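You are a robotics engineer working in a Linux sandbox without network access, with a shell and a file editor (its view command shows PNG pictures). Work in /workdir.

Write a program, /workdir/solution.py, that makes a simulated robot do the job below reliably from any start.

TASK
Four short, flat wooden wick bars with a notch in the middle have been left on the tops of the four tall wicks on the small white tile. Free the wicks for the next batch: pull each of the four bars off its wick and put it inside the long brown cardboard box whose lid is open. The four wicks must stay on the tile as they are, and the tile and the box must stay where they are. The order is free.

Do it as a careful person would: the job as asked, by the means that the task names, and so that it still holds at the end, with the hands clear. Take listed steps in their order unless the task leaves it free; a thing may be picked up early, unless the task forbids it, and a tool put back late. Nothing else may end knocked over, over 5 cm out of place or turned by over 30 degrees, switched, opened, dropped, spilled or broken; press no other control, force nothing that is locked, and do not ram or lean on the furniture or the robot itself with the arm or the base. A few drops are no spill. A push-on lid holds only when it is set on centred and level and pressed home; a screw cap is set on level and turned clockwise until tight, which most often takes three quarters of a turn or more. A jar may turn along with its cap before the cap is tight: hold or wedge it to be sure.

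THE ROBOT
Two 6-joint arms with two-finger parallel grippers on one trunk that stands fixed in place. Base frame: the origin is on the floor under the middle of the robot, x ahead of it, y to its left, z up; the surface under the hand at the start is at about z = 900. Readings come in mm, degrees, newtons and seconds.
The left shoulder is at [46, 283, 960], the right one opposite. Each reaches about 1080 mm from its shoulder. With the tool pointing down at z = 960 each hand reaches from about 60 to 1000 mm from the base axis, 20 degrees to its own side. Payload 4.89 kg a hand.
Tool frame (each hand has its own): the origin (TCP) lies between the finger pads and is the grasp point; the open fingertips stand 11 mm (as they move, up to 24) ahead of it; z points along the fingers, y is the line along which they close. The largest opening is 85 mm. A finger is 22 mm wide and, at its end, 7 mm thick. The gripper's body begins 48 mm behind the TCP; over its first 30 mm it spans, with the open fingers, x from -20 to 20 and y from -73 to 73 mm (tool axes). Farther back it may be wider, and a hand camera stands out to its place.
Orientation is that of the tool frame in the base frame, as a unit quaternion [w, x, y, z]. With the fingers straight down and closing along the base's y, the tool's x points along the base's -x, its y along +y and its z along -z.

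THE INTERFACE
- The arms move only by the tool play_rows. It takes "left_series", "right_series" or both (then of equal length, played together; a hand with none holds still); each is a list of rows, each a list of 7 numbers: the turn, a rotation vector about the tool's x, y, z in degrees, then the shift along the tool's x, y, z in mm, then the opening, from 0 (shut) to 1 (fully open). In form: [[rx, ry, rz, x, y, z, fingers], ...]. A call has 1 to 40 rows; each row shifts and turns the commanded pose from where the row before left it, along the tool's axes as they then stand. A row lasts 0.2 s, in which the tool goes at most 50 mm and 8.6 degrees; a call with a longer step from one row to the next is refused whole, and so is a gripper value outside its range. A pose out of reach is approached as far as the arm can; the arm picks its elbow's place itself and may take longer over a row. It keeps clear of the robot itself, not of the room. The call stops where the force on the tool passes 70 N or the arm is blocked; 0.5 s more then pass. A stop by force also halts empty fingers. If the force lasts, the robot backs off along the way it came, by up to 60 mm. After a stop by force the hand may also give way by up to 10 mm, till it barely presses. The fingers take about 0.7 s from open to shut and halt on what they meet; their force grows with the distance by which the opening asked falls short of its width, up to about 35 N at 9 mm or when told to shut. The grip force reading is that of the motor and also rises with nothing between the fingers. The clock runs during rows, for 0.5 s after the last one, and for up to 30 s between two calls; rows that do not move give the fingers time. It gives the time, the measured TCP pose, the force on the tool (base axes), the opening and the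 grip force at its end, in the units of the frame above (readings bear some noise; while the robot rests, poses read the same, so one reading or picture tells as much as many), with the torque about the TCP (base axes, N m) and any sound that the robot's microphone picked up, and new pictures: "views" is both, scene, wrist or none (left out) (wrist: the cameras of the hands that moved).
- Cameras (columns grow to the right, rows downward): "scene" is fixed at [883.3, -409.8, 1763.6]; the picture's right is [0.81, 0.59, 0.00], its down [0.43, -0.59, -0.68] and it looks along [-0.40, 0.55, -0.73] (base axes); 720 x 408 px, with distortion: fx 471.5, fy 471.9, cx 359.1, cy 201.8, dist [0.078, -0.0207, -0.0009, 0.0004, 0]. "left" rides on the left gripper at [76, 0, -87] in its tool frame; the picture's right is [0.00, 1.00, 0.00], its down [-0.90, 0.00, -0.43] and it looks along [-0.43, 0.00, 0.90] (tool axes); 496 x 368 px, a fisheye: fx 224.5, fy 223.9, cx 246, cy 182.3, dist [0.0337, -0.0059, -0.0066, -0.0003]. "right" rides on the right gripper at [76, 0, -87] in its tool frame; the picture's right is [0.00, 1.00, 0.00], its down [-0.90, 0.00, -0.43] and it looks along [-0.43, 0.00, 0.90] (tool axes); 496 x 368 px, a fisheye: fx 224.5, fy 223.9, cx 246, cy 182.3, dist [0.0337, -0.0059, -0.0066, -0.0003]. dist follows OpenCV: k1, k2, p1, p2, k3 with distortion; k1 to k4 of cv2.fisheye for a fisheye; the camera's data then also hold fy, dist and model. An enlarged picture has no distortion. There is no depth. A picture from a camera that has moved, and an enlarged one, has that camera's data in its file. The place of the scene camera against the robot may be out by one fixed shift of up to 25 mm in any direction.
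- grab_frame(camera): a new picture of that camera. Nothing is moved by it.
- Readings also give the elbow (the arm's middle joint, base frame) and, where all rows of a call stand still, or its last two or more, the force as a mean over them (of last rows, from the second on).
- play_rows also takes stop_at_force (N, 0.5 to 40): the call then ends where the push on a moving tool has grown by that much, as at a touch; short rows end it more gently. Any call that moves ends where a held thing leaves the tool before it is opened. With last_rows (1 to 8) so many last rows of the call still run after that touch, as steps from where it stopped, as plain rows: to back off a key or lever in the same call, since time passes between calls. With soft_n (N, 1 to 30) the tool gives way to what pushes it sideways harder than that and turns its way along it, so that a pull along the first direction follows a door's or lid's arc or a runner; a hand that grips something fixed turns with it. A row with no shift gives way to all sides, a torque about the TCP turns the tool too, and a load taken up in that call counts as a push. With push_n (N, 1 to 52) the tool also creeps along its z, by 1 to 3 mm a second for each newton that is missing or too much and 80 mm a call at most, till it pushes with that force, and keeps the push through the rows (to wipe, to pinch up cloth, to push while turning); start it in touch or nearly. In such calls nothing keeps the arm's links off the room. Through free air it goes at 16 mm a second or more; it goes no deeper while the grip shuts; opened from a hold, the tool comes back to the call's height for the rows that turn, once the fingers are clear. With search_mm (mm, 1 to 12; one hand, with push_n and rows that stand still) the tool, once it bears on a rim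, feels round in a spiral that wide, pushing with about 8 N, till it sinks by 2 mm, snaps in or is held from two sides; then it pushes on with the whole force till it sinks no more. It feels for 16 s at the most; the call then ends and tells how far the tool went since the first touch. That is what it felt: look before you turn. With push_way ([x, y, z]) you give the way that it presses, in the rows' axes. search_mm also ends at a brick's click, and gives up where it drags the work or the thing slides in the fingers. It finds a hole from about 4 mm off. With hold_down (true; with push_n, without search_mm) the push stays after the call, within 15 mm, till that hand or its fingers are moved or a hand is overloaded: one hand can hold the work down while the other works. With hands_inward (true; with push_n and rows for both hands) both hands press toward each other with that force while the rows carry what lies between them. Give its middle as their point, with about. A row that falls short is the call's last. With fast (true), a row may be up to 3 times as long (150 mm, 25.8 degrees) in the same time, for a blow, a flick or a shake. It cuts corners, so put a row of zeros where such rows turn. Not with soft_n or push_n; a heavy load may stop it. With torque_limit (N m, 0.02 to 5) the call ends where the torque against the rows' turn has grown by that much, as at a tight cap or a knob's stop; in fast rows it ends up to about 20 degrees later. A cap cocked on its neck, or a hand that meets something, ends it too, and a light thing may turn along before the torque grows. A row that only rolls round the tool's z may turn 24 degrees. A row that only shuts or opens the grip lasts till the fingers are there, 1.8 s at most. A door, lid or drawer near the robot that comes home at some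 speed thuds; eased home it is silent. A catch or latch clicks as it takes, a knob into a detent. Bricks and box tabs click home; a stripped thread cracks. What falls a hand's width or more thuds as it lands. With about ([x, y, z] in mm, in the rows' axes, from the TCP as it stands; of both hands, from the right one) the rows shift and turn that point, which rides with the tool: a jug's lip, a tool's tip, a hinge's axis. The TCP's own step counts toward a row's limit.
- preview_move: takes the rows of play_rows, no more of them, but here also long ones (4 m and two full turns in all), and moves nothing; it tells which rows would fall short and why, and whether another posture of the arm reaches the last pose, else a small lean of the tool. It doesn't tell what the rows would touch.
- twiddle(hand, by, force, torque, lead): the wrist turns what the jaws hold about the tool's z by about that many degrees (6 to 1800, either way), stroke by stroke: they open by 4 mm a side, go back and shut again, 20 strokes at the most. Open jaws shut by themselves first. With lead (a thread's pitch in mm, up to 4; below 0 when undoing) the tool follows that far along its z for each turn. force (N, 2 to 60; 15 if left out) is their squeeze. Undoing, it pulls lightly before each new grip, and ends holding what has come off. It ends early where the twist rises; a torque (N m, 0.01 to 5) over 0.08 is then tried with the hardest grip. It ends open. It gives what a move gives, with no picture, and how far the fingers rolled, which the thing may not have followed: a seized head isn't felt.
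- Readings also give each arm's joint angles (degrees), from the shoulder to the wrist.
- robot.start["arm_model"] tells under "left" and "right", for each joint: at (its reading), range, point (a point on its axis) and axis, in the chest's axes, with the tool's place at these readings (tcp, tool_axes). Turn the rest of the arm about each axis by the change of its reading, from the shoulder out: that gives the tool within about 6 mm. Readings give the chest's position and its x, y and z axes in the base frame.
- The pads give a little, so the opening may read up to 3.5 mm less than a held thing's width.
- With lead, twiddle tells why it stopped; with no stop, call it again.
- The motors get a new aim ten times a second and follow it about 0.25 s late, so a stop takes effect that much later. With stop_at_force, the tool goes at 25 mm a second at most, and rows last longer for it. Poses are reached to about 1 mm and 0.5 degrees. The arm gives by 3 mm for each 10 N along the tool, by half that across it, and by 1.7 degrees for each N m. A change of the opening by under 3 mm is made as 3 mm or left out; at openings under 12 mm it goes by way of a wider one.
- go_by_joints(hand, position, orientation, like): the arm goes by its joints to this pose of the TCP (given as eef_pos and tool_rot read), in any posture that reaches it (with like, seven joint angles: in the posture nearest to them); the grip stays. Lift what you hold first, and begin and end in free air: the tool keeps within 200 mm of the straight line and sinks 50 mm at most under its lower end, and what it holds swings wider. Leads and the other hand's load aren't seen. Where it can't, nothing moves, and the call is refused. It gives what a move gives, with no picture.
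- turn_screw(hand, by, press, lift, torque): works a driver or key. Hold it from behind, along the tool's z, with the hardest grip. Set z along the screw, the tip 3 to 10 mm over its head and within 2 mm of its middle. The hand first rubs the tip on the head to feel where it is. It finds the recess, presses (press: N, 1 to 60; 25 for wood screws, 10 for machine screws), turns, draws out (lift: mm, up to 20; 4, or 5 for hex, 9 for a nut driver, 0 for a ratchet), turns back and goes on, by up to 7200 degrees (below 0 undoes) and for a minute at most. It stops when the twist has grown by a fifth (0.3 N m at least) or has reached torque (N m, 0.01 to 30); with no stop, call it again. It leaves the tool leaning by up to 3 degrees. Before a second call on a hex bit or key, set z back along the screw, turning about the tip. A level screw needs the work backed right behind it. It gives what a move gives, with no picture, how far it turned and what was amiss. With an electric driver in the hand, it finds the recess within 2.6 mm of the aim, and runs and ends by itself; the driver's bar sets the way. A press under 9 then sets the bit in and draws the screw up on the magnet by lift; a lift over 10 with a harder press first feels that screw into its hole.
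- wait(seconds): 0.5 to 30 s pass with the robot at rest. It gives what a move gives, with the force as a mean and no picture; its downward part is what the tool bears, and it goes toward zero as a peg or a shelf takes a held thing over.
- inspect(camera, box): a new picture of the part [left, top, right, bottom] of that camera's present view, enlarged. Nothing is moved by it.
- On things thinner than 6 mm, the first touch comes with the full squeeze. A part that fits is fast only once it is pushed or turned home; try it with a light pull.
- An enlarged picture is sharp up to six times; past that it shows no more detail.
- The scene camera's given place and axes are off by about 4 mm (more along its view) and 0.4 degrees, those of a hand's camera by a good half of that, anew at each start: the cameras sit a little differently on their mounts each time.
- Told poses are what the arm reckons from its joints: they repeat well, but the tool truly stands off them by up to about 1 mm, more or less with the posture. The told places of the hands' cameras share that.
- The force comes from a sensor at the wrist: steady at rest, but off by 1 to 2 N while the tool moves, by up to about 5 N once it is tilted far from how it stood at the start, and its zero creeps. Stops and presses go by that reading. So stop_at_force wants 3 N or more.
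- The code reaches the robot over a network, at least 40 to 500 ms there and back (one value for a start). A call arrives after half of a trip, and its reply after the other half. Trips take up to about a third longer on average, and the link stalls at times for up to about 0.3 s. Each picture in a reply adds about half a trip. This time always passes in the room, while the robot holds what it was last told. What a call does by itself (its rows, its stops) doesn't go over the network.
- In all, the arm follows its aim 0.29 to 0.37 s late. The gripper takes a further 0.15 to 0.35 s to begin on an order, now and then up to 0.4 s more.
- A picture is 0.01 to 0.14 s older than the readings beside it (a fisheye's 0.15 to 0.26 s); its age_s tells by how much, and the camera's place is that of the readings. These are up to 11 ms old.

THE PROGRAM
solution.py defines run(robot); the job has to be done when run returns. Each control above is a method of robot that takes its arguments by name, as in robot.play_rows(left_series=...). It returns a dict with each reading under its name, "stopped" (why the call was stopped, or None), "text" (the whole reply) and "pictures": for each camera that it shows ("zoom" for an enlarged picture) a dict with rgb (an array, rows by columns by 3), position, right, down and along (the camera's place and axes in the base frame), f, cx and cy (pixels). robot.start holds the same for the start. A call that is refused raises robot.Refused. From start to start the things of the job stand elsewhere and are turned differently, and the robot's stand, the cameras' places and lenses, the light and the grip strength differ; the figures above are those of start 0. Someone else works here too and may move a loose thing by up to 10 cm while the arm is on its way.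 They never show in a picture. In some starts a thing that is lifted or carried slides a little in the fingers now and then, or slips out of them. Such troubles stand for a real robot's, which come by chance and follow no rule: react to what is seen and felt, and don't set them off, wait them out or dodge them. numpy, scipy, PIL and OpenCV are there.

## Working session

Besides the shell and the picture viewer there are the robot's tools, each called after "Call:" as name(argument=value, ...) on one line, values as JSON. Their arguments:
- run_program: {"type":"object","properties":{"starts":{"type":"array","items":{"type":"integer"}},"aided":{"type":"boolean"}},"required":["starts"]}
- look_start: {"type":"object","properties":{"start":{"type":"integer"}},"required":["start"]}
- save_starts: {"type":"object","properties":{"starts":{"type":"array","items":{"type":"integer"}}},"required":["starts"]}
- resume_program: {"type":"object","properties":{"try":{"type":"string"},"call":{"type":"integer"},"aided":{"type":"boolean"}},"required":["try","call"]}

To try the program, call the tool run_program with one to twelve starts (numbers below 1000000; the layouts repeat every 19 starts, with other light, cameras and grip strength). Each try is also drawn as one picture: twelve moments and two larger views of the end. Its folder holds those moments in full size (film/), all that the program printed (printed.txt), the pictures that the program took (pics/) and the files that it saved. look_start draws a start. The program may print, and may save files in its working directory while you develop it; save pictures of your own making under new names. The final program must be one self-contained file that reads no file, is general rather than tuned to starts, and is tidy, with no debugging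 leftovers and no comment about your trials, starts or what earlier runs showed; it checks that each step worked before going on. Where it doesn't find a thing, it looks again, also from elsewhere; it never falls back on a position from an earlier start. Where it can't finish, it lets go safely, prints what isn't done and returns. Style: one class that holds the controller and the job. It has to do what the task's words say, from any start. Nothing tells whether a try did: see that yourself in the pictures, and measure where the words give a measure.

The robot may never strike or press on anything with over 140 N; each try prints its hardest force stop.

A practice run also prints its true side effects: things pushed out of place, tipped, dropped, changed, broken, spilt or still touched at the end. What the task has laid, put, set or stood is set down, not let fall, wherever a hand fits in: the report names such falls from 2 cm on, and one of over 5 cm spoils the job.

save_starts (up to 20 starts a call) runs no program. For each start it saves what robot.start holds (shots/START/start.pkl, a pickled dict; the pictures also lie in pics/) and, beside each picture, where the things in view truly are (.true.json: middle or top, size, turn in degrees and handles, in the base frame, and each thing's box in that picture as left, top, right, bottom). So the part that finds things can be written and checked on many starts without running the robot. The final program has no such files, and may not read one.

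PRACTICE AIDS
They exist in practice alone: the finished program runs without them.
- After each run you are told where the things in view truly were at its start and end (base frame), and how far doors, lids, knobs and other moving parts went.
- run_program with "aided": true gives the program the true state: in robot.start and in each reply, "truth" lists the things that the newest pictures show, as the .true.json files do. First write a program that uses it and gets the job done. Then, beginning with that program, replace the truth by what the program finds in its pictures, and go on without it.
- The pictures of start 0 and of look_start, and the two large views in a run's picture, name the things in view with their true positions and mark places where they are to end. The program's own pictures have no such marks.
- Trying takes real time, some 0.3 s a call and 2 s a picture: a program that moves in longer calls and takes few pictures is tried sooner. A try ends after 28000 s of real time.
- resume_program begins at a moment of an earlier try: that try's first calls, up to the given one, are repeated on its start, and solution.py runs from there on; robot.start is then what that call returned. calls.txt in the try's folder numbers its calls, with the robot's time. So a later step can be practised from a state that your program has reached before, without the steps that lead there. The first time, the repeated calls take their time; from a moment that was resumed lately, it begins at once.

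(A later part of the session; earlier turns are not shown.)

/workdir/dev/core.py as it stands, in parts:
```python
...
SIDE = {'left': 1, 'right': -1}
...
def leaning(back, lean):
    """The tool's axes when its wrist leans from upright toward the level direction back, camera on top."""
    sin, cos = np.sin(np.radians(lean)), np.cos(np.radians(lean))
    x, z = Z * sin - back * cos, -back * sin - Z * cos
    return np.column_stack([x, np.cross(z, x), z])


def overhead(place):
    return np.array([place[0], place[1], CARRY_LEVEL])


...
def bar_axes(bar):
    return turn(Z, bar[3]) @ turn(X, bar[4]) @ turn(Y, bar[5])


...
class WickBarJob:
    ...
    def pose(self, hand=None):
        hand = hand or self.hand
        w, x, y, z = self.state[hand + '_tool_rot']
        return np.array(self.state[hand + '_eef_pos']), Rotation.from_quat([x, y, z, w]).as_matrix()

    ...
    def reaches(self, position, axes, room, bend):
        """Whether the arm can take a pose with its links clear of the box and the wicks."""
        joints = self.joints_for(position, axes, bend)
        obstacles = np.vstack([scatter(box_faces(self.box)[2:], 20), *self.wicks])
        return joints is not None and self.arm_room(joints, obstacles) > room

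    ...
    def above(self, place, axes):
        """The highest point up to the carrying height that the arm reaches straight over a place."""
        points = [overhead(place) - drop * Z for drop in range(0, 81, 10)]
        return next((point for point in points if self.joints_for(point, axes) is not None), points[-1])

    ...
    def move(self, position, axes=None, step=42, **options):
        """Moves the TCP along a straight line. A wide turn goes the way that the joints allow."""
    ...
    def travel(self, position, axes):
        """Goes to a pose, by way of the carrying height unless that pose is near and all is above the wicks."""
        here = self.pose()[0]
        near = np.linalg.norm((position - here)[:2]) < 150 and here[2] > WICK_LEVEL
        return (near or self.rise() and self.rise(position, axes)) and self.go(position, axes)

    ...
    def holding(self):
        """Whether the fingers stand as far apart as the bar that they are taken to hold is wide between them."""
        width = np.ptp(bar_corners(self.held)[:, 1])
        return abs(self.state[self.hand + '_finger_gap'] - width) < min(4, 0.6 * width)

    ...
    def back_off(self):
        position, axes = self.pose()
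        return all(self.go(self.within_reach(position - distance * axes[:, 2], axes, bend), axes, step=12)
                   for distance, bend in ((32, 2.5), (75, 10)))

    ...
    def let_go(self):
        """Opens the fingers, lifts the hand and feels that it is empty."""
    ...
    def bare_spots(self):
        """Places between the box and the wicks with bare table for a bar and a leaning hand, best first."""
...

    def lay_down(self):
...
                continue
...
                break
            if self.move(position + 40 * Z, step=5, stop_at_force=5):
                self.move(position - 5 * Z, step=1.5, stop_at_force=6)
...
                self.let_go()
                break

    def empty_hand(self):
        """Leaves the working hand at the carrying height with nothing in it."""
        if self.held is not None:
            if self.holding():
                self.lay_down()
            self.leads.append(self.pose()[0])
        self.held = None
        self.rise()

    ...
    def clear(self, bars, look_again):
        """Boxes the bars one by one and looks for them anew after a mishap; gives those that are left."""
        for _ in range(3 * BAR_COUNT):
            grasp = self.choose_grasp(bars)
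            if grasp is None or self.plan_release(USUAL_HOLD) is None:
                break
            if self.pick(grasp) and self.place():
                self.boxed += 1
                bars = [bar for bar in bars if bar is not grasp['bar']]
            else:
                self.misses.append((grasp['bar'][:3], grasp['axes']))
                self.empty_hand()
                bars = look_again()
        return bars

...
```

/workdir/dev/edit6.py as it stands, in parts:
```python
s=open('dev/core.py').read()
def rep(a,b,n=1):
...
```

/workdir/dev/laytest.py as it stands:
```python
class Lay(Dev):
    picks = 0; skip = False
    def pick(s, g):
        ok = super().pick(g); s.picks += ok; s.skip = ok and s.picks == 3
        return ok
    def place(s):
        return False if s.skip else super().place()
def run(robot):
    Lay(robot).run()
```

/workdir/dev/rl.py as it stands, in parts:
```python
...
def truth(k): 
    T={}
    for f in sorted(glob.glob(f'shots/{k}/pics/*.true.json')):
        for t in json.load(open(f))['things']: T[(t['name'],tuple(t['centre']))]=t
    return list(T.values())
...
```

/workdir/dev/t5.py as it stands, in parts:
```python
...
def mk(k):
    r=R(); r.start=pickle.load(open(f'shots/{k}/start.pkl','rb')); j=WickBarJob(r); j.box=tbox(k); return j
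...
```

```bash
cd /workdir && cat > dev/edit7.py <<'EOF'
s=open('dev/core.py').read()
def rep(a,b,n=1):
    global s
    assert s.count(a)==n,(s.count(a),a)
    s=s.replace(a,b)
def between(a,b,new):
    global s
    i=s.index(a); k=s.index(b,i); s=s[:i]+new+s[k:]
rep("        self.misses.append((grasp['bar'][:3], grasp['axes']))\n","")
rep("""            else:
                self.empty_hand()
""","""            else:
                self.misses.append((grasp['bar'][:3], grasp['axes']))
                self.empty_hand()
""")
between("    def lay_down(self):","    def empty_hand(self):",'''    def lay_down(self):
        """Lays a bar that cannot go into the box as it is held flat on the table, where a leaning hand can take it."""
        along, side = bar_axes(self.held)[:, 1], SIDE[self.hand] * Y
        axes = leaning(side, np.clip(np.degrees(np.arctan(along[2] / along[0])), 0, 60))
        retake, tried = leaning(side, 47), []
        for spot in self.bare_spots():
            position = spot - axes @ self.held[:3]
            if (any(np.linalg.norm(spot - other) < 80 for other in tried)
                    or not self.reaches(position + 15 * Z, axes, 40, 12)
                    or not all(self.reaches(spot - back * retake[:, 2], retake, 40, 12) for back in (40, 120))):
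                continue
            tried.append(spot)
            if not self.holding() or not self.travel(self.above(position, axes), axes):
                break
            if self.move(position + 40 * Z, step=5, stop_at_force=5):
                self.move(position - 5 * Z, step=1.5, stop_at_force=6)
            if self.pose()[0][2] < position[2] + 22 or len(tried) > 3:
                self.let_go()
                break

''')
open('dev/core.py','w').write(s)
EOF
python dev/edit7.py && awk 'length>120{print FILENAME": "FNR": "$0}' dev/core.py
cat > dev/t18.py <<'EOF'
from t13 import *
for k in (0,11,3,5):
    j=mk(k); j.hand='left'; T=[t for t in truth(k) if t['name']=='wooden wick bar']; j.wicks=[np.array(t['centre']) for t in T]
    mid=(j.box[:2]+np.mean(j.wicks,0)[:2])/2; re=leaning(Y,47); print(k,mid.round(),j.box[:2].round())
    for y in range(200,-201,-80):
        print(int(mid[1]+y),' '.join(('ok ' if all(j.reaches(np.array([mid[0]+x,mid[1]+y,900])-b*re[:,2],re,40,12) for b in (40,120)) else ' - ') for x in range(-140,141,40)))
EOF
python dev/t18.py; cat dev/core.py dev/tail.py dev/laytest.py > solution.py
```

```text
0 [572.  46.] [303.  25.]
246  -   -   -   -   -  ok  ok  ok 
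166 ok  ok  ok  ok  ok  ok  ok  ok 
86 ok  ok  ok  ok  ok  ok  ok  ok 
6  -  ok  ok  ok  ok  ok  ok  ok 
-73  -   -   -   -  ok  ok  ok  ok 
-153  -   -   -   -   -  ok  ok  ok 
11 [714. 169.] [487. 120.]
368  -   -   -   -   -   -   -   - 
288  -   -   -   -  ok  ok  ok  ok 
208 ok  ok  ok  ok  ok  ok  ok  ok 
128  -   -  ok  ok  ok  ok  ok   - 
48  -   -   -   -  ok  ok  ok   - 
-31  -   -   -   -  ok  ok  ok   - 
3 [ 699. -104.] [ 458. -225.]
96 ok  ok  ok  ok  ok  ok  ok  ok 
16 ok  ok  ok  ok  ok  ok  ok  ok 
-63 ok  ok  ok  ok  ok  ok  ok   - 
-143 ok  ok  ok  ok  ok  ok  ok   - 
-223  -  ok  ok  ok  ok  ok  ok   - 
-303  -   -   -  ok  ok  ok  ok   - 
5 [565. 120.] [289.  73.]
320  -   -   -   -   -   -   -   - 
240  -   -   -   -   -  ok  ok  ok 
160 ok  ok  ok  ok  ok  ok  ok  ok 
80 ok  ok  ok  ok  ok  ok  ok  ok 
0  -   -  ok  ok  ok  ok  ok  ok 
-79  -   -   -   -  ok  ok  ok  ok 
```

Call:
run_program(starts=[30])

```text
start 30: the program ran to its end; ended at 359 s after 153 calls; force stops 0; side effects: none; picture: runs/020_start30/film.png
truly, at the start (base frame, mm): wooden wick bar middle [910.0, 161.0, 1058.0], turned -90.0 degrees; two-jar gift box middle [487.0, 120.0, 969.0], turned 87.0 degrees; wooden wick bar middle [971.0, 174.0, 1058.0], turned -90.0 degrees; wooden wick bar middle [915.0, 267.0, 1058.0], turned -90.0 degrees; wooden wick bar middle [965.0, 269.0, 1058.0], turned -90.0 degrees; two-jar gift box lid middle [407.0, 124.0, 1083.0], turned to 125.0 degrees (shut 0.0, open 125.0); candle snuffer middle [585.0, 360.0, 920.0], turned -90.0 degrees; snuffer bell middle [585.0, 240.0, 914.0], turned to 0.2 degrees (shut 0.0, open 85.0); small gift box lid middle [697.0, 475.0, 949.0], turned to -0.0 degrees (shut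 0.0, open 125.0); lighter button middle [585.0, 92.0, 923.0], slid to -0.0 (shut 0.0, open 4.0)
truly, at the end (base frame, mm): wooden wick bar middle [487.0, 136.0, 935.0], turned -2.0 degrees; two-jar gift box middle [486.0, 119.0, 969.0], turned 88.0 degrees; wooden wick bar middle [486.0, 106.0, 939.0], turned -2.0 degrees; wooden wick bar middle [487.0, 130.0, 939.0], turned -2.0 degrees; two-jar gift box lid middle [406.0, 123.0, 1083.0], turned to 125.0 degrees (shut 0.0, open 125.0); large star knob middle [826.0, -318.0, 1188.0], turned to 0.0 degrees (shut 0.0, open 180.0); glass jar middle [608.0, -410.0, 964.0], turned -90.0 degrees; probe arm middle [847.0, -424.0, 1181.0], slid to 25.0 (shut 25.0, open 0.0); temperature probe middle [847.0, -436.0, 1123.0], turned -90.0 degrees
truly, parts that move: two-jar gift box lid turns from 0 (shut) to 125 (open) degrees: 125 at the start, 125 to 125 on the way, 125 at the end; snuffer bell turns from 0 (shut) to 85 (open) degrees: 0.2 at the start, 0.2 to 0.2 on the way, 0.2 at the end; small gift box lid turns from 0 (shut) to 125 (open) degrees: -0 at the start, -0 to -0 on the way, -0 at the end; lighter button slides from 0 (shut) to 4 (open) mm: -0 at the start, -0 to -0 on the way, -0 at the end; large star knob turns from 0 (shut) to 180 (open) degrees: 0 at the start, 0 to 0 on the way, 0 at the end; probe arm slides from 25 (shut) to 0 (open) mm: 25 at the start, 25 to 25 on the way, 25 at the end; tall gift box lid turns from 0 (shut) to 125 (open) degrees: -0 at the start, -0 to -0 on the way, -0 at the end
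laid [832.2 335. ] True 188.7
fallen 282.6 [array([834.6, 325.4, 901.1,   2.2,  -1.2,   2.9])]
4 of 4 bars were set in the box.
```

```bash
cd /workdir && cp dev/core.py dev/core_v4.py && cat > dev/movetest.py <<'EOF'
class Moved(Dev):
    picks = 0
    def way(s):
        if not hasattr(s, 'rng'): s.rng = np.random.default_rng(int(s.robot.start['pictures']['scene']['rgb'].sum()) % 100000)
        a = s.rng.uniform(0, 2 * np.pi); return 100 * np.array([np.cos(a), np.sin(a)])
    def pick(s, g):
        ok = super().pick(g); s.picks += ok
        if ok and s.picks in (1, 3, 4):
            d = s.way(); s.box = s.box + [*d, 0, s.rng.uniform(-15, 15), 0]; print('BOX off by', d, s.state['clock'])
        return ok
    def choose_grasp(s, bars):
        if s.picks == 1 and not hasattr(s, 'did'):
            s.did = d = s.way(); d[0] = -abs(d[0]); print('BARS off by', d)
            for b in bars: b[:2] += d
            s.wicks = [w.copy() if any(np.shares_memory(w, b) for b in bars) else w + [*d, 0] for w in s.wicks]
        return super().choose_grasp(bars)
def run(robot):
    Moved(robot).run()
EOF
cat dev/core.py dev/tail.py dev/movetest.py > solution.py
```

```text
(no output)
```

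Call:
run_program(starts=[21,24,25])

```text
start 21: the program ran to its end; ended at 286 s after 122 calls; force stops 0; side effects: none; picture: runs/021_start21/film.png
truly, at the start (base frame, mm): wooden wick bar middle [860.0, -39.0, 1058.0], turned -90.0 degrees; two-jar gift box middle [371.0, -59.0, 969.0], turned 153.0 degrees; wooden wick bar middle [921.0, -26.0, 1058.0], turned -90.0 degrees; wooden wick bar middle [865.0, 67.0, 1058.0], turned -90.0 degrees; wooden wick bar middle [915.0, 69.0, 1058.0], turned -90.0 degrees; two-jar gift box lid middle [335.0, -131.0, 1083.0], turned to 125.0 degrees (shut 0.0, open 125.0); lighter button middle [535.0, -108.0, 923.0], slid to -0.0 (shut 0.0, open 4.0); small gift box lid middle [647.0, 275.0, 949.0], turned to -0.0 degrees (shut 0.0, open 125.0); candle snuffer middle [535.0, 160.0, 920.0], turned -90.0 degrees; long candle lighter middle [535.0, -141.0, 910.0], turned -90.0 degrees; small gift box middle [650.0, 275.0, 924.0], turned -90.0 degrees; snuffer bell middle [535.0, 40.0, 914.0], turned to 0.2 degrees (shut 0.0, open 85.0); plastic wax spatula middle [625.0, -20.0, 906.0], turned -90.0 degrees; candle tin middle [702.0, -112.0, 918.0], turned -90.0 degrees; plain jar candle middle [720.0, -280.0, 964.0], turned -90.0 degrees; gold jar lid middle [556.0, -388.0, 908.0], turned -90.0 degrees
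truly, at the end (base frame, mm): two-jar gift box middle [370.0, -59.0, 969.0], turned 153.0 degrees; wooden wick bar middle [356.0, -52.0, 939.0], turned 59.0 degrees; wooden wick bar middle [381.0, -64.0, 935.0], turned 63.0 degrees; wooden wick bar middle [381.0, -64.0, 939.0], turned 63.0 degrees; large star knob middle [776.0, -518.0, 1188.0], turned to 0.0 degrees (shut 0.0, open 180.0); two-jar gift box lid middle [334.0, -131.0, 1083.0], turned to 125.0 degrees (shut 0.0, open 125.0); boss head middle [806.0, -513.0, 1183.0], slid to 40.0 (shut 40.0, open 60.0); small star knob middle [833.0, -513.0, 1184.0], turned to 0.0 degrees (shut 0.0, open 180.0); probe arm middle [797.0, -624.0, 1181.0], slid to 25.0 (shut 25.0, open 0.0)
truly, parts that move: two-jar gift box lid turns from 0 (shut) to 125 (open) degrees: 125 at the start, 125 to 125 on the way, 125 at the end; lighter button slides from 0 (shut) to 4 (open) mm: -0 at the start, -0 to -0 on the way, -0 at the end; small gift box lid turns from 0 (shut) to 125 (open) degrees: -0 at the start, -0 to -0 on the way, -0 at the end; snuffer bell turns from 0 (shut) to 85 (open) degrees: 0.2 at the start, 0.2 to 0.2 on the way, 0.2 at the end; large star knob turns from 0 (shut) to 180 (open) degrees: 0 at the start, 0 to 0 on the way, 0 at the end; boss head slides from 40 (shut) to 60 (open) mm: 40 at the start, 40 to 40 on the way, 40 at the end; small star knob turns from 0 (shut) to 180 (open) degrees: 0 at the start, 0 to 0 on the way, 0 at the end; probe arm slides from 25 (shut) to 0 (open) mm: 25 at the start, 25 to 25 on the way, 25 at the end
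BOX off by [  -1.2 -100. ] 42.7
BARS off by [ -6.2 -99.8]
pick [859. -34.] 0.0 False 28.1
BOX off by [-80.2 -59.7] 172.2
BOX off by [-77.3  63.5] 231.4
4 of 4 bars were set in the box.

start 24: the program ran to its end; ended at 255 s after 126 calls; force stops 0; side effects: none; picture: runs/021_start24/film.png
truly, at the start (base frame, mm): wooden wick bar middle [810.0, 111.0, 1058.0], turned -90.0 degrees; two-jar gift box middle [289.0, 73.0, 969.0], turned 176.0 degrees; wooden wick bar middle [871.0, 124.0, 1058.0], turned -90.0 degrees; wooden wick bar middle [815.0, 217.0, 1058.0], turned -90.0 degrees; wooden wick bar middle [865.0, 219.0, 1058.0], turned -90.0 degrees; two-jar gift box lid middle [284.0, -7.0, 1083.0], turned to 124.8 degrees (shut 0.0, open 125.0); candle snuffer middle [485.0, 310.0, 920.0], turned -90.0 degrees; small gift box lid middle [597.0, 425.0, 949.0], turned to -0.0 degrees (shut 0.0, open 125.0); snuffer bell middle [485.0, 190.0, 914.0], turned to 0.2 degrees (shut 0.0, open 85.0); small gift box middle [600.0, 425.0, 924.0], turned -90.0 degrees; lighter button middle [485.0, 42.0, 923.0], slid to -0.0 (shut 0.0, open 4.0); long candle lighter middle [485.0, 9.0, 910.0], turned -90.0 degrees; plastic wax spatula middle [575.0, 130.0, 906.0], turned -90.0 degrees; candle tin middle [662.0, 180.0, 918.0], turned -90.0 degrees; gold jar lid middle [506.0, -238.0, 908.0], turned -90.0 degrees
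truly, at the end (base frame, mm): wooden wick bar middle [275.0, 74.0, 935.0], turned 87.0 degrees; two-jar gift box middle [289.0, 73.0, 969.0], turned 176.0 degrees; wooden wick bar middle [276.0, 74.0, 939.0], turned 86.0 degrees; wooden wick bar middle [301.0, 72.0, 935.0], turned 86.0 degrees; wooden wick bar middle [299.0, 73.0, 939.0], turned 86.0 degrees; large star knob middle [726.0, -368.0, 1188.0], turned to 0.0 degrees (shut 0.0, open 180.0); probe arm middle [747.0, -474.0, 1181.0], slid to 25.0 (shut 25.0, open 0.0); boss head middle [756.0, -363.0, 1183.0], slid to 40.0 (shut 40.0, open 60.0); temperature probe middle [747.0, -486.0, 1123.0], turned -90.0 degrees; small star knob middle [783.0, -363.0, 1184.0], turned to 0.0 degrees (shut 0.0, open 180.0); glass jar middle [508.0, -460.0, 964.0], turned -90.0 degrees; probe cord middle [767.0, -377.0, 1088.0]; small gift box lid middle [597.0, 425.0, 949.0], turned to -0.0 degrees (shut 0.0, open 125.0); glass beaker middle [742.0, -507.0, 1059.0], turned -93.0 degrees; candle snuffer middle [485.0, 310.0, 920.0], turned -90.0 degrees; sooty jar candle middle [553.0, -549.0, 961.0], turned -90.0 degrees
truly, parts that move: two-jar gift box lid turns from 0 (shut) to 125 (open) degrees: 124.8 at the start, 124.8 to 125 on the way, 125 at the end; small gift box lid turns from 0 (shut) to 125 (open) degrees: -0 at the start, -0 to -0 on the way, -0 at the end; snuffer bell turns from 0 (shut) to 85 (open) degrees: 0.2 at the start, 0.2 to 0.2 on the way, 0.2 at the end; lighter button slides from 0 (shut) to 4 (open) mm: -0 at the start, -0 to -0 on the way, -0 at the end; large star knob turns from 0 (shut) to 180 (open) degrees: 0 at the start, 0 to 0 on the way, 0 at the end; probe arm slides from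 25 (shut) to 0 (open) mm: 25 at the start, 25 to 25 on the way, 25 at the end; boss head slides from 40 (shut) to 60 (open) mm: 40 at the start, 40 to 40 on the way, 40 at the end; small star knob turns from 0 (shut) to 180 (open) degrees: 0 at the start, 0 to 0 on the way, 0 at the end
BOX off by [-83.2 -55.5] 39.6
BARS off by [-99.3 -11.5]
pick [716. 206.] 0.0 False 28.1
BOX off by [96.5 26.1] 148.9
BOX off by [34.6 93.8] 200.3
4 of 4 bars were set in the box.

start 25: the program ran to its end; ended at 277 s after 129 calls; force stops 0; side effects: none; picture: runs/021_start25/film.png
truly, at the start (base frame, mm): wooden wick bar middle [910.0, 11.0, 1058.0], turned -90.0 degrees; two-jar gift box middle [421.0, 34.0, 969.0], turned 138.0 degrees; wooden wick bar middle [971.0, 24.0, 1058.0], turned -90.0 degrees; wooden wick bar middle [915.0, 117.0, 1058.0], turned -90.0 degrees; wooden wick bar middle [965.0, 119.0, 1058.0], turned -90.0 degrees; two-jar gift box lid middle [367.0, -26.0, 1083.0], turned to 125.0 degrees (shut 0.0, open 125.0); lighter button middle [585.0, -58.0, 923.0], slid to -0.0 (shut 0.0, open 4.0)
truly, at the end (base frame, mm): wooden wick bar middle [407.0, 45.0, 935.0], turned 47.0 degrees; two-jar gift box middle [420.0, 34.0, 969.0], turned 138.0 degrees; wooden wick bar middle [411.0, 42.0, 939.0], turned 49.0 degrees; wooden wick bar middle [428.0, 26.0, 935.0], turned 48.0 degrees; wooden wick bar middle [427.0, 27.0, 939.0], turned 48.0 degrees; large star knob middle [826.0, -468.0, 1188.0], turned to 0.0 degrees (shut 0.0, open 180.0)
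truly, parts that move: two-jar gift box lid turns from 0 (shut) to 125 (open) degrees: 125 at the start, 125 to 125 on the way, 125 at the end; lighter button slides from 0 (shut) to 4 (open) mm: -0 at the start, -0 to -0 on the way, -0 at the end; large star knob turns from 0 (shut) to 180 (open) degrees: 0 at the start, 0 to 0 on the way, 0 at the end; snuffer bell turns from 0 (shut) to 85 (open) degrees: 0.2 at the start, 0.2 to 0.2 on the way, 0.2 at the end; tall gift box lid turns from 0 (shut) to 125 (open) degrees: -0 at the start, -0 to -0 on the way, -0 at the end; small gift box lid turns from 0 (shut) to 125 (open) degrees: -0 at the start, -0 to -0 on the way, -0 at the end
BOX off by [70.6 70.8] 38.9
BARS off by [-94.9  31.5]
pick [822. 148.] 0.0 False 28.1
BOX off by [-57.   82.2] 160.8
BOX off by [99.9 -4.9] 220.9
4 of 4 bars were set in the box.
```

```bash
cd /workdir && python - <<'EOF'
import ast,re
src=open('dev/core.py').read(); t=ast.parse(src)
names=[n.name for n in ast.walk(t) if isinstance(n,ast.FunctionDef)]+[x.id for n in t.body if isinstance(n,ast.Assign) for x in ast.walk(n.targets[0]) if isinstance(x,ast.Name)]
print('once only:',[n for n in names if len(re.findall(r'\b'+n+r'\b',src))<2])
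for f in ast.walk(t):
    if isinstance(f,ast.FunctionDef):
        st={n.id for n in ast.walk(f) if isinstance(n,ast.Name) and isinstance(n.ctx,ast.Store)}|{a.arg for a in f.args.args}
        ld={n.id for n in ast.walk(f) if isinstance(n,ast.Name) and isinstance(n.ctx,ast.Load)}
        if st-ld-{'_','self'}: print(f.name,st-ld)
print(len(src.splitlines()),'lines')
EOF
sed -n '/^class WickBarJob/,/# -* cameras/p' dev/core.py | sed -n '1,16p;78,175p'; sed -n '/def line_up/,/def see_held/p;/def hover_over_box/,/def bare_spots/p;/def empty_hand/,$p' dev/core.py
```

```text
once only: ['__init__']
990 lines
class WickBarJob:
    def __init__(self, robot):
        self.robot = robot
        self.state = dict(robot.start)
        self.gap = {hand: min(self.state[hand + '_finger_gap'], FULL_GAP) for hand in SIDE}
        self.lens = {hand: robot.start['pictures'][hand] for hand in SIDE}
        self.mount = {hand: self.in_tool_frame(self.lens[hand], hand) for hand in SIDE}
        self.camera_error = {}
        self.hand = None
        self.box = None
        self.wicks = []
        self.leads = []
        self.misses = []
        self.held = None
        self.boxed = 0

            if self.joints_for(place + distance * inward, axes, bend) is not None:
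                return place + distance * inward
        return place

    def above(self, place, axes):
        """The highest point up to the carrying height that the arm reaches straight over a place."""
        points = [overhead(place) - drop * Z for drop in range(0, 81, 10)]
        return next((point for point in points if self.joints_for(point, axes) is not None), points[-1])

    def play(self, rows, **options):
        """Plays rows of turn and shift on the working arm; tells whether they ran to their end."""
        rows = [[*map(float, row), self.gap[self.hand] / FULL_GAP] for row in rows]
        for first in range(0, len(rows), 40):
            self.state.update(self.robot.play_rows(**{self.hand + '_series': rows[first:first + 40]}, **options))
            if 'blocked' in str(self.state['stopped']):
                raise RuntimeError(self.state['stopped'])
            if self.state['stopped']:
                return False
        return True

    def move(self, position, axes=None, step=42, **options):
        """Moves the TCP along a straight line. A wide turn goes the way that the joints allow."""
        here, facing = self.pose()
        axes = facing if axes is None else axes
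        swing = turn_between(facing, axes)
        joints, goal = np.array(self.state[self.hand + '_joint angles']), self.joints_for(position, axes, 2)
        wide = goal is not None and (np.linalg.norm(swing) > 30 or abs(goal[6] - joints[6]) > 90)
        count = int(max(np.linalg.norm(position - here) / step, np.linalg.norm(swing) / 8)) + 1
        while True:
            path = [self.forward(joints + (goal - joints) * share)[1] if wide
                    else facing @ Rotation.from_rotvec(swing * share, degrees=True).as_matrix()
                    for share in np.arange(1, count) / count]
            path = [facing, *path, axes]
            rows = [[*turn_between(a, b), *(a.T @ (position - here) / count)] for a, b in zip(path, path[1:])]
            if max(np.linalg.norm(row[:3]) for row in rows) < 8.2:
                return self.play(rows + [[0] * 6] * 2, **options)
            count += 1

    def go(self, position, axes=None, step=42):
        """A move through free air; tells whether the hand arrived, and with its bar if it had one."""
        for _ in range(3):
            finished = self.move(position, axes, step)
            if self.held is not None and not self.holding():
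                return False
            if finished and np.linalg.norm(self.pose()[0] - position) < 6:
                return True
            if 'force' in str(self.state['stopped']):
                raise RuntimeError(self.state['stopped'])
        return False

    def rise(self, place=None, axes=None):
        """Goes to the carrying height, where the hand clears all that stands on the table, over a pose or in place."""
        if place is None:
            place, axes = self.pose()
        return place[2] > CARRY_LEVEL - 15 or self.go(self.within_reach(overhead(place), axes, 25), axes)

    def travel(self, position, axes):
        """Goes to a pose, by way of the carrying height unless that pose is near and all is above the wicks."""
        here = self.pose()[0]
        near = np.linalg.norm((position - here)[:2]) < 150 and here[2] > WICK_LEVEL
        return (near or self.rise() and self.rise(position, axes)) and self.go(position, axes)

    def set_gap(self, gap):
        self.gap[self.hand] = gap
        self.play([[0] * 6] * 3)

    def holding(self):
        """Whether the fingers stand as far apart as the bar that they are taken to hold is wide between them."""
        width = np.ptp(bar_corners(self.held)[:, 1])
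        return abs(self.state[self.hand + '_finger_gap'] - width) < min(4, 0.6 * width)

    def use(self, hand):
        """Makes an arm the working one and parks the other beside its shoulder."""
        if hand != self.hand:
            self.hand = OTHER[hand]
            self.park()
            self.hand = hand

    def park(self):
        self.travel(np.array([440, SIDE[self.hand] * 415, TABLE + 450]), UPRIGHT)

    # ------------------------------------------------------------ cameras
    def line_up(self, grasp):
        """Slides the open fingers round a bar, looking as they near it; gives its pose if they ended centred on it."""
        bar, axes, seat = grasp['bar'], grasp['axes'], grasp['seat']
        care = dict(stop_at_force=5) if grasp['fallen'] else {}
        hover = self.within_reach(bar[:3] - axes @ (seat + 75 * Z), axes, 10)
        self.gap[self.hand] = grasp['gap']
        if grasp['fallen']:
            free = self.rise() and self.rise(hover, axes) and self.move(hover, axes, 5, **care)
        else:
            free = self.travel(hover, axes)
        for attempt, standoff in enumerate([32] + [0] * 9):
            if not free or not self.calibrate():
                break
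            look = self.look(bar[:3])
            bar, share = fit_bar(look, bar, (5, 5, 5 if grasp['fallen'] else 2, 6, 5, 2))
            if share < 0.65 or np.linalg.norm(bar[:3] - grasp['bar'][:3]) > (20 if grasp['fallen'] else 12):
                break
            miss = look['axes'].T @ (bar[:3] - look['tcp']) - seat
            if attempt > 1 and abs(miss[1]) < 0.2 + 0.05 * attempt and np.linalg.norm(miss) < 1.0 + 0.15 * attempt:
                return bar
            shift = miss - standoff * Z
            count = int(np.linalg.norm(shift) / 8) + 1
            free = self.play([[0, 0, 0, *shift / count]] * count + [[0] * 6] * 3, **care)
        return None

    def back_off(self):
        position, axes = self.pose()
        return all(self.go(self.within_reach(position - distance * axes[:, 2], axes, bend), axes, step=12)
                   for distance, bend in ((32, 2.5), (75, 10)))

    def pick(self, grasp):
        """Pinches a bar and lifts it; tells whether the hand has it."""
        bar = self.line_up(grasp)
        if bar is not None:
            if grasp['fallen']:
                self.move(self.pose()[0] - 10 * Z, step=1, stop_at_force=7)
            self.set_gap(0)
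            position, axes = self.pose()
            self.held = pinched(carried(bar, -axes.T @ position, axes.T))
            if self.holding():
                return self.go(position + 6 * Z, step=3) and self.back_off()
            self.held = None
            self.set_gap(grasp['gap'])
        if np.linalg.norm(self.pose()[0] - grasp['bar'][:3]) < 70:
            self.back_off()
        return False

    # ------------------------------------------------------------ setting a bar down

    def see_held(self, axes):
    def hover_over_box(self):
        """Carries the bar over the box, wherever that now stands; gives the pose to release it in, or None."""
        for attempt in range(6):
            release = self.plan_release(self.held)
            if release is not None and attempt == 0:
                self.see_held(release[1])
                release = self.plan_release(self.held)
            if release is None or not self.holding() or not self.travel(self.above(*release), release[1]):
                return None
            position = release[0]
            if self.look_at_box():
                release = self.plan_release(self.held)
                if release is not None and np.linalg.norm(release[0] - position) < 30:
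                    return release
            else:
                boxes = spot_boxes(self.scene(), self.box[:2], (240, 240))
                if boxes:
                    self.box = boxes[attempt // 2 % len(boxes)][1]
        return None

    def look_at_box(self):
        look = self.look(np.array([*self.box[:2], TABLE + 190]), 150)
        if self.held is not None:
            hide(look, bar_corners(carried(self.held, look['tcp'], look['axes']), 4))
        return self.see_box(look)

    def let_go(self):
        """Opens the fingers, lifts the hand and feels that it is empty."""
        held, self.held = self.held, None
        self.set_gap(27)
        self.go(self.above(*self.pose()), step=20)
        self.set_gap(0)
        if self.state[self.hand + '_finger_gap'] > BAR_THICKNESS / 2:
            self.held = held
        return self.held is None

    def place(self):
        """Stands the held bar on the box's floor and lets go; tells whether the bar is in the box."""
        for allowance in (30, 35, 40):
            release = self.hover_over_box()
            if release is None:
                break
            position, axes = release
            if not (self.go(self.above(*release), axes) and self.go(position + (BOX_HEIGHT + 15) * Z, axes)):
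                break
            if self.move(position + 35 * Z, axes, step=5, stop_at_force=5):
                self.move(position - 8 * Z, axes, step=2, stop_at_force=4.5)
            spot = self.pose()[0]
            if self.holding() and spot[2] > position[2] + allowance:
                self.go(self.above(*release), step=20)
            elif self.let_go():
                return self.look_at_box() and in_box(self.box, spot)
        return False

    def bare_spots(self):
    def empty_hand(self):
        """Leaves the working hand at the carrying height with nothing in it."""
        if self.held is not None:
            if self.holding():
                self.lay_down()
            self.leads.append(self.pose()[0])
        self.held = None
        self.rise()

    # ------------------------------------------------------------ the job

    def clear(self, bars, look_again):
        """Boxes the bars one by one and looks for them anew after a mishap; gives those that are left."""
        for _ in range(3 * BAR_COUNT):
            grasp = self.choose_grasp(bars)
            if grasp is None or self.plan_release(USUAL_HOLD) is None:
                break
            if self.pick(grasp) and self.place():
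                self.boxed += 1
                bars = [bar for bar in bars if bar is not grasp['bar']]
            else:
                self.misses.append((grasp['bar'][:3], grasp['axes']))
                self.empty_hand()
                bars = look_again()
        return bars

    def work(self):
        scene = develop(self.robot.start['pictures']['scene'])
        sites = self.bar_sites(scene)
        self.use(arm_for(sites[0]))
        self.find_box(scene)
        self.clear(self.find_bars(sites), self.bars_on_wicks)
        left = self.clear(self.bars_on_wicks(), self.bars_on_wicks)
        if left:
            self.use(OTHER[self.hand])
            left = self.clear(left, self.bars_on_wicks)
        if left:
            print(f'Not done: {len(left)} bar(s) could not be taken off the wicks.')
        if self.boxed + len(left) < BAR_COUNT:
            fallen = self.clear(self.fallen_bars(), self.fallen_bars)
            if fallen:
                print(f'Not done: {len(fallen)} fallen bar(s) could not be picked up.')
            if self.boxed + len(left) + len(fallen) < BAR_COUNT:
                print('Not checked: a bar was neither set in the box nor seen outside it; it may have fallen in.')

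    def run(self):
        for step in (self.work, self.empty_hand, self.park):
            try:
                step()
            except (RuntimeError, self.robot.Refused) as trouble:
                print('Not done:', trouble)
        print(f'{self.boxed} of {BAR_COUNT} bars were set in the box.')


def run(robot):
    WickBarJob(robot).run()
```

```bash
cd /workdir && python - <<'EOF'
s=open('dev/core.py').read()
def rep(a,b,n=1):
    global s
    assert s.count(a)==n,(s.count(a),a)
    s=s.replace(a,b)
rep("""            if self.pose()[0][2] < position[2] + 22 or len(tried) > 3:
                self.let_go()
                break

""","""            if (self.pose()[0][2] < position[2] + 22 or len(tried) > 3) and self.let_go():
                return
        if self.holding():
            raise RuntimeError('no place was found to lay the held bar down')

""")
rep("""    def back_off(self):
""","""    def back_off(self):
        \"\"\"Draws the hand back along its fingers, as far as the arm's reach allows.\"\"\"
""")
open('dev/core.py','w').write(s)
EOF
cat > dev/lowtest.py <<'EOF'
class Low(Dev):
    def above(s, place, axes):
        return overhead(place) - 80 * Z
    def see_box(s, look):
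        ok = super().see_box(look)
        if not ok: print('box not seen', s.state['clock'])
        return ok
def run(robot):
    Low(robot).run()
EOF
cat dev/core.py dev/tail.py dev/lowtest.py > solution.py && python -c "import ast;ast.parse(open('solution.py').read())"
```

```text
(no output)
```

Call:
run_program(starts=[22,26])

```text
start 22: the program ran to its end; ended at 246 s after 113 calls; force stops 0; side effects: none; picture: runs/022_start22/film.png
truly, at the start (base frame, mm): wooden wick bar middle [910.0, -39.0, 1058.0], turned -90.0 degrees; two-jar gift box middle [458.0, -225.0, 969.0], turned -69.0 degrees; wooden wick bar middle [971.0, -26.0, 1058.0], turned -90.0 degrees; wooden wick bar middle [915.0, 67.0, 1058.0], turned -90.0 degrees; wooden wick bar middle [965.0, 69.0, 1058.0], turned -90.0 degrees; two-jar gift box lid middle [533.0, -196.0, 1083.0], turned to 125.0 degrees (shut 0.0, open 125.0); candle snuffer middle [585.0, 160.0, 920.0], turned -90.0 degrees; snuffer bell middle [585.0, 40.0, 914.0], turned to 0.2 degrees (shut 0.0, open 85.0); small gift box lid middle [697.0, 275.0, 949.0], turned to -0.0 degrees (shut 0.0, open 125.0); lighter button middle [585.0, -108.0, 923.0], slid to -0.0 (shut 0.0, open 4.0); long candle lighter middle [585.0, -141.0, 910.0], turned -90.0 degrees; small gift box middle [700.0, 275.0, 924.0], turned -90.0 degrees; plastic wax spatula middle [675.0, -20.0, 906.0], turned -90.0 degrees; gold jar lid middle [606.0, -388.0, 908.0], turned -90.0 degrees
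truly, at the end (base frame, mm): wooden wick bar middle [465.0, -240.0, 936.0], turned -164.0 degrees; two-jar gift box middle [459.0, -225.0, 969.0], turned -69.0 degrees; wooden wick bar middle [462.0, -234.0, 939.0], turned -158.0 degrees; wooden wick bar middle [455.0, -214.0, 939.0], turned -159.0 degrees; two-jar gift box lid middle [534.0, -196.0, 1083.0], turned to 125.0 degrees (shut 0.0, open 125.0); large star knob middle [826.0, -518.0, 1188.0], turned to 0.0 degrees (shut 0.0, open 180.0)
truly, parts that move: two-jar gift box lid turns from 0 (shut) to 125 (open) degrees: 125 at the start, 125 to 125 on the way, 125 at the end; snuffer bell turns from 0 (shut) to 85 (open) degrees: 0.2 at the start, 0.2 to 0.2 on the way, 0.2 at the end; small gift box lid turns from 0 (shut) to 125 (open) degrees: -0 at the start, -0 to -0 on the way, -0 at the end; lighter button slides from 0 (shut) to 4 (open) mm: -0 at the start, -0 to -0 on the way, -0 at the end; large star knob turns from 0 (shut) to 180 (open) degrees: 0 at the start, 0 to 0 on the way, 0 at the end; tall gift box lid turns from 0 (shut) to 125 (open) degrees: -0 at the start, -0 to -0 on the way, -0 at the end
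4 of 4 bars were set in the box.

start 26: the program ran to its end; ended at 245 s after 113 calls; force stops 0; side effects: none; picture: runs/022_start26/film.png
truly, at the start (base frame, mm): wooden wick bar middle [860.0, 11.0, 1058.0], turned -90.0 degrees; two-jar gift box middle [363.0, -84.0, 969.0], turned -173.0 degrees; wooden wick bar middle [921.0, 24.0, 1058.0], turned -90.0 degrees; wooden wick bar middle [865.0, 117.0, 1058.0], turned -90.0 degrees; wooden wick bar middle [915.0, 119.0, 1058.0], turned -90.0 degrees; two-jar gift box lid middle [373.0, -164.0, 1083.0], turned to 125.0 degrees (shut 0.0, open 125.0); lighter button middle [535.0, -58.0, 923.0], slid to -0.0 (shut 0.0, open 4.0); long candle lighter middle [535.0, -91.0, 910.0], turned -90.0 degrees; snuffer bell middle [535.0, 90.0, 914.0], turned to 0.2 degrees (shut 0.0, open 85.0); candle snuffer middle [535.0, 210.0, 920.0], turned -90.0 degrees
truly, at the end (base frame, mm): wooden wick bar middle [347.0, -87.0, 935.0], turned 97.0 degrees; two-jar gift box middle [363.0, -85.0, 969.0], turned -173.0 degrees; wooden wick bar middle [351.0, -86.0, 939.0], turned 97.0 degrees; wooden wick bar middle [373.0, -83.0, 935.0], turned 97.0 degrees; wooden wick bar middle [375.0, -83.0, 939.0], turned 98.0 degrees; two-jar gift box lid middle [373.0, -165.0, 1083.0], turned to 125.0 degrees (shut 0.0, open 125.0); large star knob middle [776.0, -468.0, 1188.0], turned to 0.0 degrees (shut 0.0, open 180.0); boss head middle [806.0, -462.0, 1183.0], slid to 40.0 (shut 40.0, open 60.0); probe arm middle [797.0, -573.0, 1181.0], slid to 25.0 (shut 25.0, open 0.0); small star knob middle [833.0, -463.0, 1184.0], turned to 0.0 degrees (shut 0.0, open 180.0); glass jar middle [558.0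, -559.0, 964.0], turned -90.0 degrees; temperature probe middle [797.0, -586.0, 1123.0], turned -90.0 degrees
truly, parts that move: two-jar gift box lid turns from 0 (shut) to 125 (open) degrees: 125 at the start, 125 to 125 on the way, 125 at the end; lighter button slides from 0 (shut) to 4 (open) mm: -0 at the start, -0 to -0 on the way, -0 at the end; snuffer bell turns from 0 (shut) to 85 (open) degrees: 0.2 at the start, 0.2 to 0.2 on the way, 0.2 at the end; large star knob turns from 0 (shut) to 180 (open) degrees: 0 at the start, 0 to 0 on the way, 0 at the end; boss head slides from 40 (shut) to 60 (open) mm: 40 at the start, 40 to 40 on the way, 40 at the end; probe arm slides from 25 (shut) to 0 (open) mm: 25 at the start, 25 to 25 on the way, 25 at the end; small star knob turns from 0 (shut) to 180 (open) degrees: 0 at the start, 0 to 0 on the way, 0 at the end; tall gift box lid turns from 0 (shut) to 125 (open) degrees: -0 at the start, -0 to -0 on the way, -0 at the end
4 of 4 bars were set in the box.
```

```bash
cd /workdir && cp dev/core.py solution.py && cp dev/core.py dev/core_v5.py && md5sum solution.py && grep -n -E "open\(|print\(|import " solution.py
```

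```text
639d4e8061b3a569b0fc91def8770786  solution.py
8:from itertools import product
10:import cv2
11:import numpy as np
12:from scipy.spatial.transform import Rotation
974:            print(f'Not done: {len(left)} bar(s) could not be taken off the wicks.')
978:                print(f'Not done: {len(fallen)} fallen bar(s) could not be picked up.')
980:                print('Not checked: a bar was neither set in the box nor seen outside it; it may have fallen in.')
987:                print('Not done:', trouble)
988:        print(f'{self.boxed} of {BAR_COUNT} bars were set in the box.')
```

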